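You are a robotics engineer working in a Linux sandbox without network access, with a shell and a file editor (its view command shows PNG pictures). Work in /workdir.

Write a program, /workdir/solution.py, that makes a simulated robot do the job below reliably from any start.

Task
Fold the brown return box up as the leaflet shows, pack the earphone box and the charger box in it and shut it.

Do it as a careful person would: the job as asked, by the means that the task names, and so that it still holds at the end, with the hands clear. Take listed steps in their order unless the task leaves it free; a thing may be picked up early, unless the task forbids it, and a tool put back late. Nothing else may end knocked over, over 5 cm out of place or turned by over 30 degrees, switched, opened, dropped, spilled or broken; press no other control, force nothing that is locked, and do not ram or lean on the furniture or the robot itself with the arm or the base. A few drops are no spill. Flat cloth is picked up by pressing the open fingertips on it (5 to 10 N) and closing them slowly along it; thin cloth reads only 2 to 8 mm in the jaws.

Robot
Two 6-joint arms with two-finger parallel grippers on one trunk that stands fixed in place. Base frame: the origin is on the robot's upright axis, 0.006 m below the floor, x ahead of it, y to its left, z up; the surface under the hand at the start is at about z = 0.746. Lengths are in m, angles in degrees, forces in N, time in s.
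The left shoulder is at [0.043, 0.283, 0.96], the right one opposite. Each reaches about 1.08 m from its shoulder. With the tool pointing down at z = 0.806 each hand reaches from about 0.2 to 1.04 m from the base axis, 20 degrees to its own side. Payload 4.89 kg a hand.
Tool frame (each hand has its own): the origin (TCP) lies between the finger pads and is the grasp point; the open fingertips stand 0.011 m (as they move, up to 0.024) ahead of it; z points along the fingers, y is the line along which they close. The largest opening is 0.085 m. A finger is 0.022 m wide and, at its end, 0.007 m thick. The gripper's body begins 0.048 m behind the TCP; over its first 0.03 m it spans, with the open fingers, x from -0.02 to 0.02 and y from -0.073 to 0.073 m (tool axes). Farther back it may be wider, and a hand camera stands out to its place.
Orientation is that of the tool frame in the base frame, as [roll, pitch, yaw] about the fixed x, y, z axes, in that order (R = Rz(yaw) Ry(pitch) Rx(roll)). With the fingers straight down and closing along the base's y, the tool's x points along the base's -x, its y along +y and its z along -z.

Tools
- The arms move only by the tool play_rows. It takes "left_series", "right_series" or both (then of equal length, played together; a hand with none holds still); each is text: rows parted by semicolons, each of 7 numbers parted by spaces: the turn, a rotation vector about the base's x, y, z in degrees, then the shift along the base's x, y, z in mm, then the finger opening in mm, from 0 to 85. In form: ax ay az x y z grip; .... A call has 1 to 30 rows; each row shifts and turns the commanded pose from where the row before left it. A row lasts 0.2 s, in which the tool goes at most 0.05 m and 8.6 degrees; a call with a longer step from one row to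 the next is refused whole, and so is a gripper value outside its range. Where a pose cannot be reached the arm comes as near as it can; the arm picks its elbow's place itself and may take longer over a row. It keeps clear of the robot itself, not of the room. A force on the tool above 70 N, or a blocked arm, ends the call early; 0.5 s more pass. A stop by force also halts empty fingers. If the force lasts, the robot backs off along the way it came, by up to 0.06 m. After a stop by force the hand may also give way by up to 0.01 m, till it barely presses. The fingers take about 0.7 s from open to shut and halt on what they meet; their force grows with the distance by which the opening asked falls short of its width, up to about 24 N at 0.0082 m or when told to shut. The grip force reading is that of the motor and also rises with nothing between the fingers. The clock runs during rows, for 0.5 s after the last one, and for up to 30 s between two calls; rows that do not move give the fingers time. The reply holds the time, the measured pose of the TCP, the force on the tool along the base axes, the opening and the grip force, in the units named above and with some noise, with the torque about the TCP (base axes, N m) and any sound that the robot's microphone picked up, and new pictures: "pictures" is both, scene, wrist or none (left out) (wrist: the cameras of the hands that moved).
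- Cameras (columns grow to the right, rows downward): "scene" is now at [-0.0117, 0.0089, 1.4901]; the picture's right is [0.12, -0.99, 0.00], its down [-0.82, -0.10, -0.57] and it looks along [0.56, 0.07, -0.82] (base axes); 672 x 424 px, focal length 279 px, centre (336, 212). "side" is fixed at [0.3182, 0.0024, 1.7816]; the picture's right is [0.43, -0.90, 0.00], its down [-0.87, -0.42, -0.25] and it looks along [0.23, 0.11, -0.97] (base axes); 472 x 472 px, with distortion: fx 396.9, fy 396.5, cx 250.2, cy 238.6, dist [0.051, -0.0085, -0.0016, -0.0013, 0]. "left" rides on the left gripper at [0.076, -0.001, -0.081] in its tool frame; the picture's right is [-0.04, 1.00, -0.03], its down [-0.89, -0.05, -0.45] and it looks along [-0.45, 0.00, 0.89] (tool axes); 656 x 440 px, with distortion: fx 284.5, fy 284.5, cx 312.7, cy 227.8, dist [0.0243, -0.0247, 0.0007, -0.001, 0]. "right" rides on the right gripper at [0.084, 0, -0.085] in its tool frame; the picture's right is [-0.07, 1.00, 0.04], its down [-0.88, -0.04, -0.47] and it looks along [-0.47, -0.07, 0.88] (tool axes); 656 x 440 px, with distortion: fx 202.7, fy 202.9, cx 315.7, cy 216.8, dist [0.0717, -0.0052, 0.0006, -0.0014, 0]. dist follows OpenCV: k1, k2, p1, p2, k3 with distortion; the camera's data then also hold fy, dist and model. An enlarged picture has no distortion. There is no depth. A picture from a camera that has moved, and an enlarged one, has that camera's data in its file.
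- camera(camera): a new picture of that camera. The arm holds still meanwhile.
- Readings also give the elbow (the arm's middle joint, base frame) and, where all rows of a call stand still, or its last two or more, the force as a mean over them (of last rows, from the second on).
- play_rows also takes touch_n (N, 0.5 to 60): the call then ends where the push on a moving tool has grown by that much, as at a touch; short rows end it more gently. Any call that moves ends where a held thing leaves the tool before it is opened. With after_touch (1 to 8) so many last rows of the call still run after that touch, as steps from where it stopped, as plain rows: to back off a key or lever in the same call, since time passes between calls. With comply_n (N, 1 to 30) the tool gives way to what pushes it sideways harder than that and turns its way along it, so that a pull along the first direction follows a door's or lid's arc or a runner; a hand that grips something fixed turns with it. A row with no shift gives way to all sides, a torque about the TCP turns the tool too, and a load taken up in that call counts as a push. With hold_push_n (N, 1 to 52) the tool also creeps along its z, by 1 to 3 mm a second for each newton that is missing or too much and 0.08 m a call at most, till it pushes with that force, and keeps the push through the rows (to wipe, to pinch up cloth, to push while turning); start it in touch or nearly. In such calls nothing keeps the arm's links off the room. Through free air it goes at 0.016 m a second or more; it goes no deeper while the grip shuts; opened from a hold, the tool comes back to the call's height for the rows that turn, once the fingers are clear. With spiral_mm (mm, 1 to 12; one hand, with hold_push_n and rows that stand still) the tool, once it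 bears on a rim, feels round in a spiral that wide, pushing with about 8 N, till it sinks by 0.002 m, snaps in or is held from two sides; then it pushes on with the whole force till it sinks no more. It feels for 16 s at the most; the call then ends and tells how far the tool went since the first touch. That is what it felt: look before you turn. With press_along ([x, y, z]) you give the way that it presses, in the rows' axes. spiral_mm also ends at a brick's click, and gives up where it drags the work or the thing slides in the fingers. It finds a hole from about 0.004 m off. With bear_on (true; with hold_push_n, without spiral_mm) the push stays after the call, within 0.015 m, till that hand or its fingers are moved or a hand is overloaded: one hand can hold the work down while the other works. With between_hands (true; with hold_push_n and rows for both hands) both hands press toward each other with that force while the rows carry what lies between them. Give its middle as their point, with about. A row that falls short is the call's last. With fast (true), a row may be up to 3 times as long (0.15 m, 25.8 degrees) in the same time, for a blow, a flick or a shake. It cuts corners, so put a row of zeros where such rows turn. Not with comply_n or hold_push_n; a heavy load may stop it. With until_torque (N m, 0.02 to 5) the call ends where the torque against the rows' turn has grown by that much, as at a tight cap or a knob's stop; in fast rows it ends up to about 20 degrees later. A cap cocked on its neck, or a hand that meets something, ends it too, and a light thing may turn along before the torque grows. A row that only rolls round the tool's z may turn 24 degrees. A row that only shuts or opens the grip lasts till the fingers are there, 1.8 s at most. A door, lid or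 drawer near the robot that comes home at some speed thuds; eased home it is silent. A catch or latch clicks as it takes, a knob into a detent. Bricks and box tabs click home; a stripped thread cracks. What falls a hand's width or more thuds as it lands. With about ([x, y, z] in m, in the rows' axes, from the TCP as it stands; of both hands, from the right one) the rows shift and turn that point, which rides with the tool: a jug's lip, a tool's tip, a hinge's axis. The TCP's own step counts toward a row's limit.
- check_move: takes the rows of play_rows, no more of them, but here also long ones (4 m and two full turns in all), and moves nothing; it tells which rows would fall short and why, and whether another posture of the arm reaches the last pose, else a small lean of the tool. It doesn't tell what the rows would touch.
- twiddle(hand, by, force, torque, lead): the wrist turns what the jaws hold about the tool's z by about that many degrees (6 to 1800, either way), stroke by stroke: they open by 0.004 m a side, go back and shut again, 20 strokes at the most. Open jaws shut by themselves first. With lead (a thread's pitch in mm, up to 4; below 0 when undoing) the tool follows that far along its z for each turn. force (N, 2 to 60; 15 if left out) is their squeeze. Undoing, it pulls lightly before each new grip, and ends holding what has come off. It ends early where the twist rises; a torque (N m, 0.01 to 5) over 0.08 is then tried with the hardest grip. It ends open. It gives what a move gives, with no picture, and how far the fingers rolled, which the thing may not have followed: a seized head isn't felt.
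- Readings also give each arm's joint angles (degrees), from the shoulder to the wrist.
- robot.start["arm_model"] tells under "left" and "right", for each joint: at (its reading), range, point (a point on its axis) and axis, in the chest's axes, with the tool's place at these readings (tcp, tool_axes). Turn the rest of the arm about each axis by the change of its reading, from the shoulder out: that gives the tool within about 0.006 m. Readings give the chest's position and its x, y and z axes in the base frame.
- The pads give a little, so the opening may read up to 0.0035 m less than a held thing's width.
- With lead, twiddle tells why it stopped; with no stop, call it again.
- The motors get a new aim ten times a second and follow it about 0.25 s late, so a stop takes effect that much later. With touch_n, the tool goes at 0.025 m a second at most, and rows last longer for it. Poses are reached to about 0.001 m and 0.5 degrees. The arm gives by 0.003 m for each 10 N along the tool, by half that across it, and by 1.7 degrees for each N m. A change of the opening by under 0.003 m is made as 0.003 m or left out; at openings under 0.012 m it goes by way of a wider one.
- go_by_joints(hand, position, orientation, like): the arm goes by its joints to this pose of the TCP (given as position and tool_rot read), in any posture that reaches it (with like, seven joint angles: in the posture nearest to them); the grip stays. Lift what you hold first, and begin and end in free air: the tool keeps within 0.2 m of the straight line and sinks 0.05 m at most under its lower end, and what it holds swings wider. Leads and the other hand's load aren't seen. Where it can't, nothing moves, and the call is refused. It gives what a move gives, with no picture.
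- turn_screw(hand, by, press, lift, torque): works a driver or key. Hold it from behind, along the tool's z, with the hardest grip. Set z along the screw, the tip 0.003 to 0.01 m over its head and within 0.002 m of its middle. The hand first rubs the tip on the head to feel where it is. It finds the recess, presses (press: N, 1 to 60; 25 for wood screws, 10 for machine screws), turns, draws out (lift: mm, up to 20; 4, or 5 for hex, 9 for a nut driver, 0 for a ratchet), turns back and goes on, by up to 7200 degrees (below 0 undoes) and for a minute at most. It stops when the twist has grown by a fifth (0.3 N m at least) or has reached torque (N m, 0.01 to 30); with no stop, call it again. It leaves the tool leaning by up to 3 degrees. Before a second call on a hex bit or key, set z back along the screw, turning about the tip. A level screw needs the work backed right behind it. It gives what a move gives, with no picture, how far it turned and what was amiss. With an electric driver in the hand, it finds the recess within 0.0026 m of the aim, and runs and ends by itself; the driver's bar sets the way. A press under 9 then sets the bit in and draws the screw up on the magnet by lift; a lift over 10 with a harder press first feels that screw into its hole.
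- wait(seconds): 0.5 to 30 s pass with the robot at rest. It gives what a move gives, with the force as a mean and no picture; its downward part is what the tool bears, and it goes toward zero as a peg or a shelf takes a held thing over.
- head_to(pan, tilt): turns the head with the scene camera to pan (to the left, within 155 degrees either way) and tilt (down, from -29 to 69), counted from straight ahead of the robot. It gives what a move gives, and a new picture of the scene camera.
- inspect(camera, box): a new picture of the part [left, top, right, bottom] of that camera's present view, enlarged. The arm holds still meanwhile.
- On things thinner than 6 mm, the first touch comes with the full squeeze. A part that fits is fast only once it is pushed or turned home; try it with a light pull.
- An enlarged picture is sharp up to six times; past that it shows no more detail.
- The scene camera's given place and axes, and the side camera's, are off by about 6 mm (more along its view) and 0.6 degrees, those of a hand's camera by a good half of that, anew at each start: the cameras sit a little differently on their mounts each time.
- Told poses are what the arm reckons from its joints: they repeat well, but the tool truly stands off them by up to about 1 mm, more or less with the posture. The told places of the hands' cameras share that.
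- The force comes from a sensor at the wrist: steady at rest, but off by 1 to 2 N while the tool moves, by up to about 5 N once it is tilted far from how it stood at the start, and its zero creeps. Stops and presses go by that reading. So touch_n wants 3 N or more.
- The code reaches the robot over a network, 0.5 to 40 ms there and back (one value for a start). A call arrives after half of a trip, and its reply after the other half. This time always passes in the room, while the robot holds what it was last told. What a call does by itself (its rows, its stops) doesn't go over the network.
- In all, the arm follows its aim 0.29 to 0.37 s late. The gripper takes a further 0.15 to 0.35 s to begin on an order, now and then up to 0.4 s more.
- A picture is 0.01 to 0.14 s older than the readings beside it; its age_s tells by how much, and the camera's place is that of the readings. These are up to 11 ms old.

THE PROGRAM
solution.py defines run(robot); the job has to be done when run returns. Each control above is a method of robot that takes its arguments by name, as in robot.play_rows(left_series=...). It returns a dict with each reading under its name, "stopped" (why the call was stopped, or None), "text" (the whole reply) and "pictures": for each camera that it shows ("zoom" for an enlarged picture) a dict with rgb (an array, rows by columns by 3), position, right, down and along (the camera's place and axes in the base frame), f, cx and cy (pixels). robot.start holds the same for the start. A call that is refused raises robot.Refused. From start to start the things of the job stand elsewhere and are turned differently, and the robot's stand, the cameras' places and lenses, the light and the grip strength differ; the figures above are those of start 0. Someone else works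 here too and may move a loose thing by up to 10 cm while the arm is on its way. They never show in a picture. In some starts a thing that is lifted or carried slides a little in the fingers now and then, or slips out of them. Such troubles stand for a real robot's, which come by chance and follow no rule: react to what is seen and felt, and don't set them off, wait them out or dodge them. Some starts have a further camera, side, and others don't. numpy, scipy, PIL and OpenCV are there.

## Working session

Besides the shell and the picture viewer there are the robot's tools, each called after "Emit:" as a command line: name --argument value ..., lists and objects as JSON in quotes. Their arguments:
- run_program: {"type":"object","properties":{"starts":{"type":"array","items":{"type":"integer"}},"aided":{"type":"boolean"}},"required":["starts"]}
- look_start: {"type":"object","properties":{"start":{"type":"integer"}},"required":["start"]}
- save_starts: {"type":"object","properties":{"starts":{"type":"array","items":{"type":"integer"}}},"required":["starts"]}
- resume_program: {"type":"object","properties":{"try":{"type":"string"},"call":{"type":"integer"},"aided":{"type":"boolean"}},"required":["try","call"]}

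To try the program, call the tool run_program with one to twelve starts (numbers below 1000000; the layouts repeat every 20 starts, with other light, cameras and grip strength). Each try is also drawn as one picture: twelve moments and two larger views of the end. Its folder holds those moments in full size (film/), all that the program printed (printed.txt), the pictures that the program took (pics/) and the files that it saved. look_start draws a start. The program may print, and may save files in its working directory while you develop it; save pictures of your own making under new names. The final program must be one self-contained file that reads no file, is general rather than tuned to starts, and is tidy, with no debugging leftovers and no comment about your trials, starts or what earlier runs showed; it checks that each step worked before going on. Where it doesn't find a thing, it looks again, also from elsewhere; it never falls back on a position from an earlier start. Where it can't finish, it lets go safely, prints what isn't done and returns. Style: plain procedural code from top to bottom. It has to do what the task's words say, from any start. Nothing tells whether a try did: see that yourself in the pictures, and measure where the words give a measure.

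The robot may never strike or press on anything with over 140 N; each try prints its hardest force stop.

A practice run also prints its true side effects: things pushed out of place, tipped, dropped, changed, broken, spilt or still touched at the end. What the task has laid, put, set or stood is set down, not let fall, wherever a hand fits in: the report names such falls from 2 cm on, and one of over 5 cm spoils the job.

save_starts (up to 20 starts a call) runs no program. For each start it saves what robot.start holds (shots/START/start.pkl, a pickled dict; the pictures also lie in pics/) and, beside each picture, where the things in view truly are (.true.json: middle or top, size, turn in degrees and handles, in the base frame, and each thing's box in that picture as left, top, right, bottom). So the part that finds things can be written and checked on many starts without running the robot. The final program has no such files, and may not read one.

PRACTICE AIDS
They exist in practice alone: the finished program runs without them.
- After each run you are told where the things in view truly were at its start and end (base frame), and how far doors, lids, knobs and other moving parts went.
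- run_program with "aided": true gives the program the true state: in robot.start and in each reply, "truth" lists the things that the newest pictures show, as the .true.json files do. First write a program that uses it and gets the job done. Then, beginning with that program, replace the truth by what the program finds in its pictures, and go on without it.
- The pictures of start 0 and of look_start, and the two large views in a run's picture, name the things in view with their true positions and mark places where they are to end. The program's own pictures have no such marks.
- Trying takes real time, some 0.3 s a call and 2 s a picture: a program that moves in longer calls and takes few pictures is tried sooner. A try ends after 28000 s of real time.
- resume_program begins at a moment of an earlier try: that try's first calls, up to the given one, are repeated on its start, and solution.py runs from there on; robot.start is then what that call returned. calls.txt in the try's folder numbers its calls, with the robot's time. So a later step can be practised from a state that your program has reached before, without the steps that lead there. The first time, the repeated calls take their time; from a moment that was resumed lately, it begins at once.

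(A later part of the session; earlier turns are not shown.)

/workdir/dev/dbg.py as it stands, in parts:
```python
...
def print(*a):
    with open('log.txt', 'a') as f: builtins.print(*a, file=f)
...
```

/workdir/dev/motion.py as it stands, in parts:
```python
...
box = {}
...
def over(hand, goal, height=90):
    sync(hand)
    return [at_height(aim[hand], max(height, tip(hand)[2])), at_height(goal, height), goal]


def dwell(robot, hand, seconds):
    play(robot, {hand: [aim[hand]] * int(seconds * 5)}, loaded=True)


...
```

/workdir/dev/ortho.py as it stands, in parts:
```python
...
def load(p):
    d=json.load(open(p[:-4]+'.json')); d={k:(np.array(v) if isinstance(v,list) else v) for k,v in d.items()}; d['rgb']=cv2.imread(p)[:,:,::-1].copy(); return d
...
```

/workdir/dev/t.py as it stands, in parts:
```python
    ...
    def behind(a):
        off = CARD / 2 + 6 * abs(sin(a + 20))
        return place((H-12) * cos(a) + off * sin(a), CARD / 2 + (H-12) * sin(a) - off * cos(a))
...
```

```bash
cd /workdir; cat runs/013_start*/log.txt
```

```text
{'origin': [575.0, 32.0, 746.6], 'axes': [[0.9867, -0.1625, 0.0], [0.1625, 0.9867, 0.0], [0.0, 0.0, 1.0]], 'W': 190.0, 'D': 141.0, 'H': 50.636}
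squeeze -6.7 floor -0.9 t=20 | l [  0.6 149.1  -0.5] err [0.6 3.8 0.4] F [-0.2 11.   3.9] w 0.0
arc t=26 | l [  0.6 121.2  43.6] err [0.5 3.4 3.8] F [ 1.2  9.6 10.7] w 0.0
  T (130, 1, 0) [-0.2 -1.   1.4] -0.4 0 ls=67
  T (130, 1, 0) [-0.2 -1.   1.4] -0.4 0 ls=71
  T (130, 1, 0) [-0.2 -1.   1.4] -0.4 0 ls=68
  T (130, 4, 0) [ 0.8 -1.1  1.4] -0.4 0 ls=76
  T (130, 1, 20) [ 1.  -0.2  1.4] -0.4 0 ls=67
  T (100, 1, 0) [ 1.  -0.2  1.4] -0.4 0 ls=76
peak t=101 | l [ 0.2 67.6 27.9] err [0.3 1.  0.4] F [-0.7  6.5  2.4] w 0.0
  T  [ 1.  -0.2  1.4] -0.4 0 lbe=-6 lfe=-6 ls=138
  T (142, 1, 0) [ 1.  -0.2  1.4] -0.4 0 lbe=-1 lfe=-1 ls=78
  T (100, 1, 0) [ 1.  -0.2  1.4] -0.4 0 lbe=-1 lfe=-1 ls=68
peak t=114 | l [ 0.3 64.1 18.8] err [ 0.3  1.  -3.7] F [ 0.  10.   5.4] w 0.0
  T  [ 0.8 -1.1  1.4] -0.4 0 lbe=-46 lfe=-46 ls=151
  T (150, 1, 3) [ 0.8 -1.1  1.4] -0.4 0 lbe=-20 lfe=-20 ls=87
  T (100, 1, 0) [ 0.8 -1.1  1.4] -0.4 0 lbe=-20 lfe=-20 ls=87
```

```bash
cd /workdir && cat dev/motion.py && cat dev/fold.py
```

```text
import cv2
import numpy as np
from scipy.optimize import least_squares
from scipy.spatial.transform import Rotation

HANDS = ("left", "right")
SIDE = {"left": 1, "right": -1}
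OTHER = {"left": "right", "right": "left"}
UP = np.array([0.0, 0.0, 1.0])
CARD = 2.6

now = {}
aim = {}
box = {}


class Trouble(Exception):
    pass


def turn(axis, degrees):
    return Rotation.from_rotvec(np.multiply(axis, degrees, dtype=float), degrees=True).as_matrix()


def cos(degrees):
    return np.cos(np.radians(degrees))


def sin(degrees):
    return np.sin(np.radians(degrees))


def note(reply):
    now.update(reply)
    return reply


def measured(hand):
    rotation = Rotation.from_euler("xyz", now[hand + "_tool_rot"], degrees=True).as_matrix()
    return np.array(now[hand + "_position"]) * 1000, rotation


def sync(hand):
    aim[hand] = measured(hand) + (aim[hand][2],)


def tip_ahead(grip):
    return 24 - 57.5 * (0.995 - np.sqrt(1 - ((grip / 2 - 5.7) / 57.5) ** 2))


def between(a, b, share):
    swing = Rotation.from_matrix(b[1] @ a[1].T).as_rotvec(degrees=True)
    return a[0] + (b[0] - a[0]) * share, turn(swing, share) @ a[1], a[2] + (b[2] - a[2]) * share


def play(robot, paths, step=30, swing=7, loaded=False, **options):
    if not loaded:
        for hand in paths:
            sync(hand)
    last = {hand: aim[hand] for hand in paths}
    rows = []
    for i in range(max(len(path) for path in paths.values())):
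        goal = {hand: path[min(i, len(path) - 1)] for hand, path in paths.items()}
        count = 1 + int(max(max(np.linalg.norm(goal[h][0] - last[h][0]) / step,
                                np.degrees(Rotation.from_matrix(goal[h][1] @ last[h][1].T).magnitude()) / swing)
                            for h in paths))
        rows += [{h: between(last[h], goal[h], (k + 1) / count) for h in paths} for k in range(count)]
        last = goal
    for first in range(0, len(rows), 30):
        series = {}
        for hand in paths:
            lines = []
            for row in rows[first:first + 30]:
                place, rotation, grip = row[hand]
                swung = Rotation.from_matrix(rotation @ aim[hand][1].T).as_rotvec(degrees=True)
                lines.append(" ".join("%.3f" % x for x in (*swung, *(place - aim[hand][0]), grip)))
                aim[hand] = row[hand]
            series[hand + "_series"] = "; ".join(lines)
        note(robot.play_rows(**series, **options))
        if now["stopped"]:
            for hand in paths:
                sync(hand)
            break
    return now["stopped"]


def to_base(point):
    return box["origin"] + box["axes"] @ np.asarray(point, float)


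def pose(point, yaw=0, lean=(0, 0), grip=0):
    rotation = box["axes"] @ turn((-lean[1], lean[0], 0), 1) @ turn(UP, yaw) @ np.diag([-1.0, 1.0, -1.0])
    return to_base(point) - rotation[:, 2] * tip_ahead(grip), rotation, grip


def tip(hand):
    place, rotation = measured(hand)
    return box["axes"].T @ (place + rotation[:, 2] * tip_ahead(aim[hand][2]) - box["origin"])


def force(hand):
    return box["axes"].T @ np.array(now[hand + "_force"])


def shifted(start, shift):
    return start[0] + box["axes"] @ np.asarray(shift, float), start[1], start[2]


def at_height(start, height):
    return shifted(start, (0, 0, height + box["origin"][2] - (start[0] + start[1][:, 2] * tip_ahead(start[2]))[2]))


def over(hand, goal, height=90):
    sync(hand)
    return [at_height(aim[hand], max(height, tip(hand)[2])), at_height(goal, height), goal]


def dwell(robot, hand, seconds):
    play(robot, {hand: [aim[hand]] * int(seconds * 5)}, loaded=True)


def outward(hand):
    return -90 * SIDE[hand]


def park(robot, hand, yaw=0):
    play(robot, {hand: over(hand, pose((0, SIDE[hand] * 250, 140), yaw), 140)})


def hold(robot, hand, u, v, lean=None, push=25):
    lean = lean or (0, 26 * SIDE[hand])
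    play(robot, {hand: over(hand, pose((u, v, 16), outward(hand), lean), 110)})
    play(robot, {hand: [pose((u, v, 0), outward(hand), lean)]}, step=2, touch_n=4)
    play(robot, {hand: [aim[hand]] * 6}, hold_push_n=push, bear_on=True, press_along=[0, 0, -1])


def lift_edge(robot, hand, hinge, out, length, squeeze=12, angle=68):
    yaw = outward(hand) if out[0] else 0
    place = lambda r, z: pose((hinge[0] + out[0] * r, hinge[1] + out[1] * r, z), yaw)
    play(robot, {hand: over(hand, place(length + 13, 6))})
    play(robot, {hand: [place(length + 13, -6)]}, step=1, touch_n=3)
    floor = tip(hand)[2] - 0.6
    radius = length - 1
    for _ in range(6):
        play(robot, {hand: [place(radius + 6, floor)] * 3}, step=3, loaded=True)
        missing = squeeze - force(hand)[:2] @ out
        if missing < 1.5:
            break
        radius -= min(3, missing / 3.2)
    show('squeeze %.1f floor %.1f' % (radius - length, floor), [hand])
    arc = [place(radius * cos(a) + 6, floor + radius * sin(a)) for a in np.linspace(0, angle, 24)]
    play(robot, {hand: arc}, loaded=True)
    show('arc', [hand])
    play(robot, {hand: [place(radius * cos(angle) + 6, length + 12)]}, step=5, loaded=True)


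def crease(robot, hand, hinge, out, length, angle, seconds, lean):
    yaw = outward(hand) if out[0] else 0
    place = lambda r, z: pose((hinge[0] + out[0] * r, hinge[1] + out[1] * r, z), yaw, lean)
    play(robot, {hand: [place(length + 18, length + 12), place(length + 18, 9)]}, step=20)
    radius = length - 12
    tilt = np.dot(lean, out)
    def behind(a):
        off = CARD / 2 + 6 * abs(sin(a + tilt))
        return place(radius * cos(a) + off * sin(a), CARD / 2 + radius * sin(a) - off * cos(a))
    play(robot, {hand: [behind(a) for a in np.linspace(30, angle, 16)]}, step=8)
    dwell(robot, hand, seconds)
    show('crease', [hand]); truth(robot)
    play(robot, {hand: [behind(a) for a in np.linspace(angle, 60, 10)] + [place(length + 10, length + 10)]}, step=10, loaded=True)


def fold_side(robot, hand):
    s = SIDE[hand]
    W, H = box["W"], box["H"]
    lift_edge(robot, hand, (0, s * W / 2), (0, s), H)
    truth(robot, 'lifted')
    crease(robot, hand, (0, s * W / 2), (0, s), H, 138, 25, (0, 20 * s))
    truth(robot, 'side done')


def fold_ear(robot, hand, end, angle=150):
    s = SIDE[hand]
    hinge = np.array([end * (box["D"] / 2 - 3.3), s * (box["W"] / 2 + 6)])
    def behind(a, radius=42, z=24, clear=0):
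        off = CARD / 2 + 11 * abs(cos(a)) + 6 * abs(sin(a)) + clear
        spot = hinge + radius * np.array([end * cos(a), -s * sin(a)]) + off * np.array([end * sin(a), s * cos(a)])
        return pose((*spot, z), outward(hand), (0, 12 * s))
    play(robot, {hand: over(hand, behind(0, clear=12), 80)})
    play(robot, {hand: [behind(a) for a in np.linspace(0, angle, 20)]}, step=10)
    dwell(robot, hand, 8)
    show('ear', [hand]); truth(robot)
    play(robot, {hand: [behind(angle - 15), behind(angle - 30), behind(angle - 45), behind(angle - 45, z=80)]}, step=10)
    truth(robot, 'ear done')


def roll_front(robot, hand):
    D, H = box["D"], box["H"]
    v = SIDE[hand] * 5
    lift_edge(robot, hand, (-D / 2 - H - 3.2, v), (-1, 0), H + 0.7, squeeze=9, angle=72)
    truth(robot, 'lifted')
    place = lambda u, z, lean, grip=0: pose((u - D / 2, v, z), outward(hand), (-lean, 0), grip)
    play(robot, {hand: [place(-2 * H - 20, H + 12, 30), place(-2 * H - 20, 9, 30)]}, step=20)
    radius = H + 32
    play(robot, {hand: [place(-radius * cos(a) - 8, radius * sin(a), 30) for a in np.linspace(8, 100, 22)]}, step=8)
    show('wall up', [hand]); truth(robot); zoom(robot, (-D / 2, 0, 40), 130)
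    def jaws(a):
        inner = np.array([3.2 + 38 * sin(a) - 4.5 * cos(a), H + CARD / 2 + 38 * cos(a) + 2 * sin(a)])
        lean = np.interp(a, (45, 80, 120), (40, 26, 0))
        grip = (inner[0] + 2) / cos(lean)
        return place(inner[0] - grip / 2 * cos(lean), inner[1] - grip / 2 * sin(lean), lean, grip)
    a0 = 35
    for a1 in (60, 90, 120, 150, 175):
        play(robot, {hand: [jaws(a) for a in np.arange(a0 + 5, a1 + 1, 5)] + [jaws(a1)] * 3}, step=6, loaded=True); a0 = a1
        show('roll %d' % a1, [hand]); truth(robot)
        if a1 in (90, 150): zoom(robot, (-D / 2, 0, 40), 130)
    play(robot, {hand: [place(3.2, H - 36, 0, 0)] * 6}, loaded=True)
    show('pinch', [hand]); truth(robot)
    play(robot, {hand: [place(3.2, H - 36, 0, 30)] * 4 + [place(3.2, H + 30, 0, 30)]})
    truth(robot, 'front done')
```

```bash
cd /workdir && cat dev/dbg.py && cat dev/t_front.py && cat dev/mk.sh && cat dev/sheet.py && ls runs | tail -20 && ls shots/4 shots/4/pics
```

```text
# ---- debugging only
import builtins, pickle
np.set_printoptions(suppress=True, precision=1, linewidth=200)
def print(*a):
    with open('log.txt', 'a') as f: builtins.print(*a, file=f)
def show(tag, hs=HANDS):
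    print(tag, 't=%.0f' % now['t'], *[f"| {h[0]} {tip(h)} err {box['axes'].T@(measured(h)[0]-aim[h][0])} F {force(h)} w {now[h+'_grip_width']*1000:.1f}" for h in hs])
TR = {}
def take_truth(r):
    T = {t['name'].replace('brown return box', '').strip(): t for t in r.get('truth', [])}; TR.update(T); return T
def truth(robot, tag='', cam='side'):
    T = take_truth(robot.camera(camera=cam))
    off = (box['axes'].T @ (np.array(T['']['centre']) * 1000 - box['origin']), round(T['']['yaw'] + 90 - float(np.degrees(np.arctan2(box['axes'][1, 0], box['axes'][0, 0]))), 1), T['']['tilt']) if '' in T else ()
    print('  T', tag, *off, ' '.join(sorted('%s=%.0f' % (''.join(w[0] for w in k.split()), t['now']) for k, t in T.items() if 'now' in t and abs(t['now']) > 0.5)))
    return T
def true_box(robot):
    T = take_truth(robot.start)
    b = T['']; c = np.array(b['centre']) * 1000; c[2] -= 1.4
    a = np.radians(b['yaw'] + 90); u = np.array([np.cos(a), np.sin(a), 0])
    Q = np.array([T[k][f] for k in ['lid flap', 'lid', 'back wall', 'front wall', 'wall top', 'inner wall', ''] for f in ('pivot', 'centre') if k in T and f in T[k]])[:, :2]
    w = np.linalg.svd(Q - Q.mean(0))[2][0]; w *= np.sign(w @ u[:2])
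    box.update(origin=c, axes=turn(UP, np.degrees(np.arctan2(w[1], w[0]))), W=b['size'][0] * 1000, D=b['size'][1] * 1000, H=np.mean([np.linalg.norm(np.subtract(T[k]['pivot'], T[k]['centre'])) for k in ('back wall', 'front wall', 'left side', 'right side') if k in T]) * 2000)
    print({k: np.round(v, 4).tolist() for k, v in box.items()})
def dproject(pic, P):
    d = np.asarray(P) / 1000 - pic['position']; z = d @ pic['along']
    return np.array([pic['f'] * (d @ pic['right']) / z + pic['cx'], pic['f'] * (d @ pic['down']) / z + pic['cy']])
CAMS = {}
def zoom(robot, p, rad, cam='scene'):
    if cam not in CAMS or cam in HANDS: CAMS[cam] = robot.camera(camera=cam)['pictures'][cam]
    pic = CAMS[cam]; P = to_base(p)
    q = dproject(pic, P); s = rad / 1000 * pic['f'] / np.linalg.norm(P / 1000 - pic['position']); h, w = pic['rgb'].shape[:2]
    return robot.inspect(camera=cam, box=[max(0, int(q[0] - s)), max(0, int(q[1] - s*.7)), min(w, int(q[0] + s)), min(h, int(q[1] + s*.7))])
_note = note
def note(r):
    if r.get('stopped') and 'as was asked' not in r['stopped']: print('   STOPPED', r['stopped'][:250])
    for l in r.get('text', '').split('\n'):
        if not l.startswith(('t:', 'left', 'right', 'chest', 'head', 'stop')) and l.strip(): print('   TEXT', l[:250])
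    return _note(r)
def begin(robot):
    note(robot.start if 'left_position' in robot.start else robot.wait(seconds=0.5))
    for h in HANDS: aim[h] = measured(h) + (min(85, now[h + '_grip_width'] * 1000),)
def run(robot):
    begin(robot); true_box(robot)
    W, D, H = box['W'], box['D'], box['H']
    park(robot, 'left')
    hold(robot, 'right', 0, -(W / 2 - 60)); show('hold')
    fold_side(robot, 'left')
    park(robot, 'right')
    hold(robot, 'left', 0, W / 2 - 60); show('hold')
    fold_side(robot, 'right')
    fold_ear(robot, 'right', -1); fold_ear(robot, 'right', 1)
    park(robot, 'right', 90); park(robot, 'left', -90)
    hold(robot, 'right', D / 2 - 40, -(W / 2 - 60)); show('hold')
    fold_ear(robot, 'left', 1); fold_ear(robot, 'left', -1)
    roll_front(robot, 'left')
    park(robot, 'left'); park(robot, 'right'); truth(robot, 'end'); zoom(robot, (0, 0, 20), 160)
cd /workdir; cat dev/motion.py dev/fold.py dev/dbg.py dev/t.py > solution.py; python3 -m py_compile solution.py && date
import sys,glob,cv2,numpy as np
# usage: sheet.py rundir [pattern] [first] [count] [cols]
a=sys.argv; fs=sorted(glob.glob(f'/workdir/runs/{a[1]}*/pics/*{a[2] if len(a)>2 else "zoom"}.png'))
i=int(a[3]) if len(a)>3 else 0; fs=fs[i:][:int(a[4]) if len(a)>4 else 6]; c=int(a[5]) if len(a)>5 else 2
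w=672 if c<=2 else 1500//c; I=[]
for f in fs:
    im=cv2.imread(f); im=cv2.resize(im,(int(im.shape[1]*424/im.shape[0]),424)); im=np.pad(im,((0,0),(0,max(0,672-im.shape[1])),(0,0)))[:,:672]
    im=cv2.resize(im,(w,w*424//672),interpolation=cv2.INTER_AREA); cv2.putText(im,f.split('/')[-3][4:]+' '+f.split('/')[-1][:3],(3,14),0,.5,(0,255,255)); I.append(im)
while len(I)%c: I.append(I[0]*0)
cv2.imwrite('/workdir/tmp/s.png',np.vstack([np.hstack(I[k:k+c]) for k in range(0,len(I),c)]))
002_start6
003_start5
004_start5
005_start5
006_start5
007_start5
008_start25
008_start5
009_start5
010_start15
010_start7
011_start7
012_start4
013_start4
shots/4:
pics
start.pkl

shots/4/pics:
000_left.json
000_left.png
000_left.true.json
000_right.json
000_right.png
000_right.true.json
000_scene.json
000_scene.png
000_scene.true.json
000_side.json
000_side.png
000_side.true.json
```

View /workdir/start0/pics/000_scene.png

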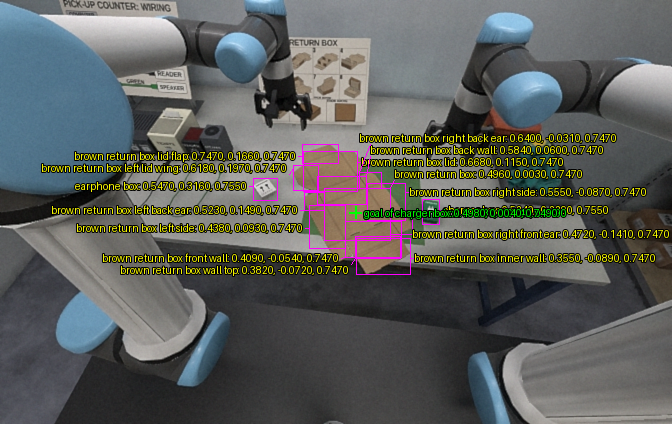

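```bash
cd /workdir && ls runs/001*/pics runs/002*/pics | head -60; ls tmp dev; python3 -c "
import json
for t in json.load(open('shots/4/pics/000_side.true.json')): print(t)
" | cut -c1-420
```

```text
runs/002_start6/pics:
000_left.json
000_left.png
000_right.json
000_right.png
000_scene.json
000_scene.png
000_side.json
000_side.png
001_zoom.json
001_zoom.png
002_zoom.json
002_zoom.png
003_zoom.json
003_zoom.png
004_zoom.json
004_zoom.png
005_zoom.json
005_zoom.png
006_zoom.json
006_zoom.png
007_zoom.json
007_zoom.png
008_side.json
008_side.png
dev:
dbg.py
dims.py
e1.py
e2.py
fold.py
g.py
lib0.py
mk.sh
motion.py
ortho.py
ov.py
sheet.py
t.py
t_front.py

tmp:
g.png
leaf.png
o.png
ov0.png
ov1.png
s.png
time_s
thingsls: cannot access 'runs/001*/pics': No such file or directory
```

```bash
cd /workdir && python3 -c "
import json
for t in json.load(open('shots/4/pics/000_side.true.json'))['things']: print(t)
" | cut -c1-420; python3 dev/sheet.py 002 zoom 0 6 2; ls runs
```

```text
{'name': 'brown return box', 'centre': [0.575, 0.032, 0.748], 'size': [0.19, 0.141, 0.003], 'yaw': -81.0, 'tilt': 0, 'foot_top_z': [0.746, 0.749], 'box': [191, 224, 281, 294]}
{'name': 'earphone box', 'centre': [0.455, 0.371, 0.755], 'size': [0.053, 0.061, 0.018], 'yaw': -97.0, 'tilt': 0, 'foot_top_z': [0.746, 0.764], 'box': [75, 297, 104, 327]}
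{'name': 'brown return box inside', 'top': [0.576, 0.032, 0.749], 'size': [0.163, 0.104], 'yaw': -81.0}
{'name': 'charger box', 'centre': [0.57, -0.204, 0.756], 'size': [0.043, 0.072, 0.019], 'yaw': -42.0, 'tilt': 0, 'foot_top_z': [0.746, 0.765], 'box': [316, 239, 352, 272]}
{'name': 'brown return box right side', 'centre': [0.594, -0.087, 0.748], 'moves': 'turns', 'axis': [-0.99, -0.17, 0.0], 'pivot': [0.59, -0.062, 0.748], 'now': 0.0, 'shut_open': [90.0, 0.0], 'box': [267, 222, 301, 277]}
{'name': 'brown return box right front ear', 'centre': [0.497, -0.103, 0.748], 'handles': [[0.472, -0.103, 0.748]], 'moves': 'turns', 'axis': [-0.17, 0.99, 0.0], 'pivot': [0.528, -0.098, 0.748], 'now': -0.0, 'shut_open': [90.0, 0.0], 'box': [281, 272, 304, 303]}
{'name': 'brown return box right back ear', 'centre': [0.688, -0.071, 0.748], 'handles': [[0.709, -0.064, 0.748]], 'moves': 'turns', 'axis': [0.17, -0.99, 0.0], 'pivot': [0.661, -0.076, 0.748], 'now': 0.0, 'shut_open': [90.0, 0.0], 'box': [263, 202, 286, 225]}
{'name': 'brown return box left side', 'centre': [0.555, 0.15, 0.748], 'moves': 'turns', 'axis': [0.99, 0.17, 0.0], 'pivot': [0.559, 0.125, 0.748], 'now': 0.0, 'shut_open': [90.0, 0.0], 'box': [170, 241, 201, 297]}
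{'name': 'brown return box left front ear', 'centre': [0.457, 0.134, 0.748], 'handles': [[0.435, 0.121, 0.748]], 'moves': 'turns', 'axis': [-0.17, 0.99, 0.0], 'pivot': [0.489, 0.14, 0.748], 'now': -0.0, 'shut_open': [90.0, 0.0], 'box': [181, 293, 205, 322]}
{'name': 'brown return box left back ear', 'centre': [0.649, 0.166, 0.748], 'handles': [[0.671, 0.16, 0.748]], 'moves': 'turns', 'axis': [0.17, -0.99, 0.0], 'pivot': [0.621, 0.162, 0.748], 'now': 0.0, 'shut_open': [90.0, 0.0], 'box': [169, 219, 190, 244]}
{'name': 'brown return box front wall', 'centre': [0.48, 0.016, 0.748], 'moves': 'turns', 'axis': [-0.17, 0.99, 0.0], 'pivot': [0.505, 0.02, 0.748], 'now': -0.0, 'shut_open': [90.0, 0.0], 'box': [201, 278, 286, 315]}
{'name': 'brown return box wall top', 'centre': [0.452, 0.011, 0.748], 'moves': 'turns', 'axis': [-0.17, 0.99, 0.0], 'pivot': [0.456, 0.012, 0.748], 'now': -0.0, 'shut_open': [90.0, 0.0], 'box': [207, 298, 285, 316]}
{'name': 'brown return box inner wall', 'centre': [0.424, 0.007, 0.748], 'handles': [[0.408, 0.004, 0.748]], 'moves': 'turns', 'axis': [-0.17, 0.99, 0.0], 'pivot': [0.449, 0.011, 0.748], 'now': -0.0, 'shut_open': [90.0, 0.0], 'box': [207, 301, 289, 337]}
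{'name': 'brown return box right lid wing', 'centre': [0.779, -0.045, 0.748], 'handles': [[0.794, -0.058, 0.748]], 'moves': 'turns', 'axis': [-0.99, -0.17, 0.0], 'pivot': [0.773, -0.027, 0.748], 'now': 0.0, 'shut_open': [90.0, 0.0], 'box': [250, 164, 272, 205]}
{'name': 'brown return box back wall', 'centre': [0.669, 0.047, 0.748], 'moves': 'turns', 'axis': [0.17, -0.99, 0.0], 'pivot': [0.644, 0.043, 0.748], 'now': -0.0, 'shut_open': [90.0, 0.0], 'box': [188, 206, 267, 239]}
{'name': 'brown return box left lid wing', 'centre': [0.743, 0.171, 0.748], 'handles': [[0.753, 0.188, 0.748]], 'moves': 'turns', 'axis': [0.99, 0.17, 0.0], 'pivot': [0.743, 0.152, 0.748], 'now': 0.0, 'shut_open': [90.0, 0.0], 'box': [165, 177, 188, 219]}
002_start6
003_start5
004_start5
005_start5
006_start5
007_start5
008_start25
008_start5
009_start5
010_start15
010_start7
011_start7
012_start4
013_start4
```

View /workdir/tmp/s.png

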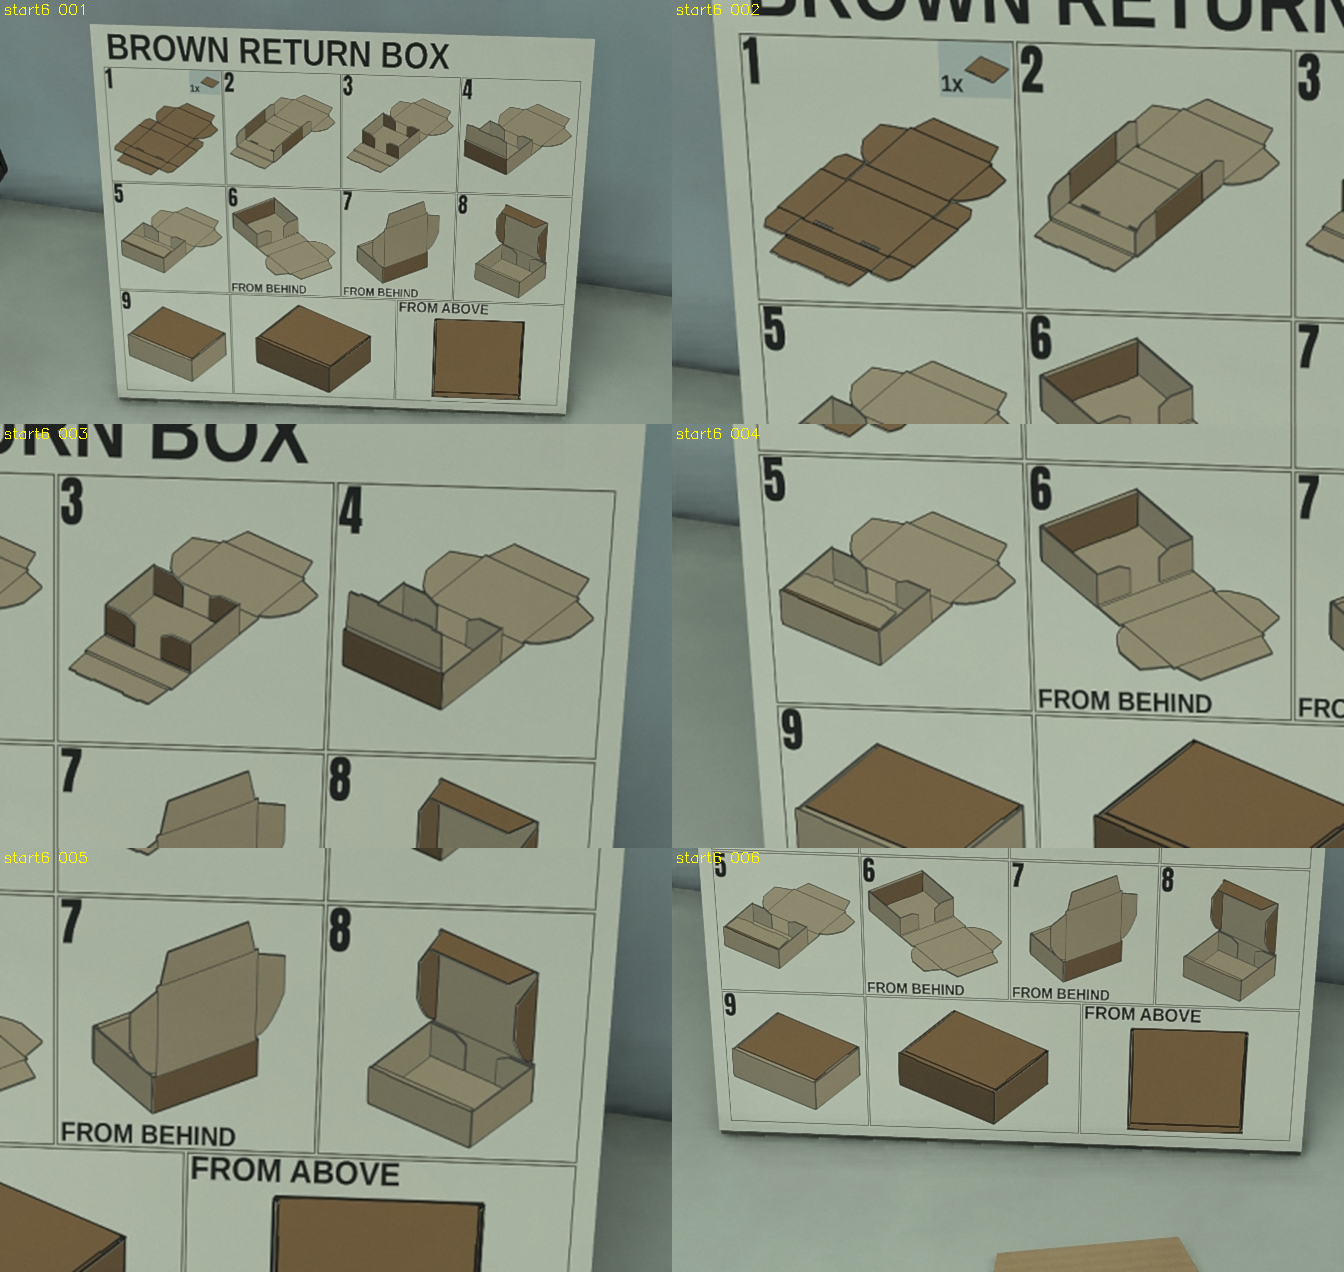

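```bash
cd /workdir && python3 - <<'E'
s=open('dev/fold.py').read()
s=s.replace("H, 138, 25, (0, 20 * s))","H, 154, 1, (0, 20 * s))")
s=s.replace("s * (box[\"W\"] / 2 + 6)])","s * (box[\"W\"] / 2 + 2)])")
s=s.replace("radius=42, z=24","radius=42, z=27")
s=s.replace("over(hand, behind(0, clear=12), 80)","over(hand, behind(-45, clear=6), 80)")
s=s.replace("np.linspace(0, angle, 20)]}, step=10)\n    dwell(robot, hand, 8)","np.linspace(-45, angle, 24)]}, step=10)\n    dwell(robot, hand, 1)")
open('dev/fold.py','w').write(s)
E
cp dev/t_front.py dev/t.py; sh dev/mk.sh
```

```text
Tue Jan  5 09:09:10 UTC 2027
```

Emit:
run_program --starts '[7]' --aided true

```text
start 7: the program ran to its end; ended at 192 s after 101 calls; force stops 0; side effects: none; picture: runs/014_start7/film.png
truly, at the start (base frame, m): brown return box middle [0.466, -0.011, 0.738], turned -86.0 degrees; earphone box middle [0.401, 0.253, 0.745], turned -80.0 degrees; brown return box inside top [0.468, -0.011, 0.739], turned -86.0 degrees; charger box middle [0.525, -0.25, 0.745], turned 172.0 degrees; brown return box left back ear middle [0.553, 0.101, 0.738], turned to 0.0 degrees (shut 90.0, open 0.0); brown return box left lid wing middle [0.647, 0.096, 0.738], turned to 0.0 degrees (shut 90.0, open 0.0); brown return box left side middle [0.459, 0.095, 0.738], turned to -0.0 degrees (shut 90.0, open 0.0); brown return box back wall middle [0.561, -0.005, 0.738], turned to -0.0 degrees (shut 90.0, open 0.0); brown return box lid middle [0.651, 0.001, 0.738], turned to 0.0 degrees (shut 90.0, open 0.0); brown return box left front ear middle [0.365, 0.089, 0.738], turned to -0.0 degrees (shut 90.0, open 0.0); brown return box right back ear middle [0.567, -0.111, 0.738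], turned to 0.0 degrees (shut 90.0, open 0.0); brown return box right side middle [0.473, -0.117, 0.738], turned to -0.0 degrees (shut 90.0, open 0.0); brown return box lid flap middle [0.736, 0.007, 0.738], turned to 0.0 degrees (shut 90.0, open 0.0); leaflet middle [0.884, 0.293, 0.869], turned -77.0 degrees; brown return box right lid wing middle [0.66, -0.094, 0.738], turned to 0.0 degrees (shut 90.0, open 0.0); brown return box right front ear middle [0.379, -0.124, 0.738], turned to -0.0 degrees (shut 90.0, open 0.0)
truly, at the end (base frame, m): brown return box middle [0.468, -0.014, 0.738], turned -85.0 degrees; earphone box middle [0.401, 0.253, 0.745], turned -80.0 degrees; brown return box inside top [0.469, -0.013, 0.739], turned -85.0 degrees; charger box middle [0.525, -0.25, 0.745], turned 172.0 degrees; brown return box right side middle [0.474, -0.098, 0.763], turned to 81.4 degrees (shut 90.0, open 0.0); brown return box left side middle [0.461, 0.071, 0.763], turned to 80.2 degrees (shut 90.0, open 0.0); brown return box right front ear middle [0.402, -0.077, 0.767], turned to 80.2 degrees (shut 90.0, open 0.0); brown return box right back ear middle [0.544, -0.065, 0.767], turned to 78.3 degrees (shut 90.0, open 0.0); brown return box left back ear middle [0.533, 0.049, 0.767], turned to 81.2 degrees (shut 90.0, open 0.0); brown return box left front ear middle [0.392, 0.039, 0.767], turned to 79.2 degrees (shut 90.0, open 0.0); brown return box inner wall middle [0.385, -0.02, 0.798], turned to 68.0 degrees (shut 90.0, open 0.0); brown return box wall top middle [0.365, -0.022, 0.78], turned to 24.7 degrees (shut 90.0, open 0.0); brown return box right lid wing middle [0.663, -0.094, 0.738], turned to 0.0 degrees (shut 90.0, open 0.0); brown return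 box left lid wing middle [0.648, 0.096, 0.738], turned to 0.0 degrees (shut 90.0, open 0.0); brown return box front wall middle [0.382, -0.02, 0.757], turned to 50.7 degrees (shut 90.0, open 0.0); brown return box back wall middle [0.563, -0.006, 0.738], turned to 0.0 degrees (shut 90.0, open 0.0)
truly, parts that move: brown return box left back ear turns from 90 (shut) to 0 (open) degrees: 0 at the start, -27.9 to 149.2 on the way, 81.2 at the end; brown return box left lid wing turns from 90 (shut) to 0 (open) degrees: 0 at the start, 0 to 0 on the way, 0 at the end; brown return box left side turns from 90 (shut) to 0 (open) degrees: -0 at the start, -0 to 147 on the way, 80.2 at the end; brown return box back wall turns from 90 (shut) to 0 (open) degrees: -0 at the start, -0 to 0.1 on the way, 0 at the end; brown return box lid turns from 90 (shut) to 0 (open) degrees: 0 at the start, -0.1 to 0 on the way, -0.1 at the end; brown return box left front ear turns from 90 (shut) to 0 (open) degrees: -0 at the start, -28 to 144.1 on the way, 79.2 at the end; brown return box right back ear turns from 90 (shut) to 0 (open) degrees: 0 at the start, -40.3 to 144.1 on the way, 78.3 at the end; brown return box right side turns from 90 (shut) to 0 (open) degrees: -0 at the start, -0 to 150 on the way, 81.4 at the end
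```

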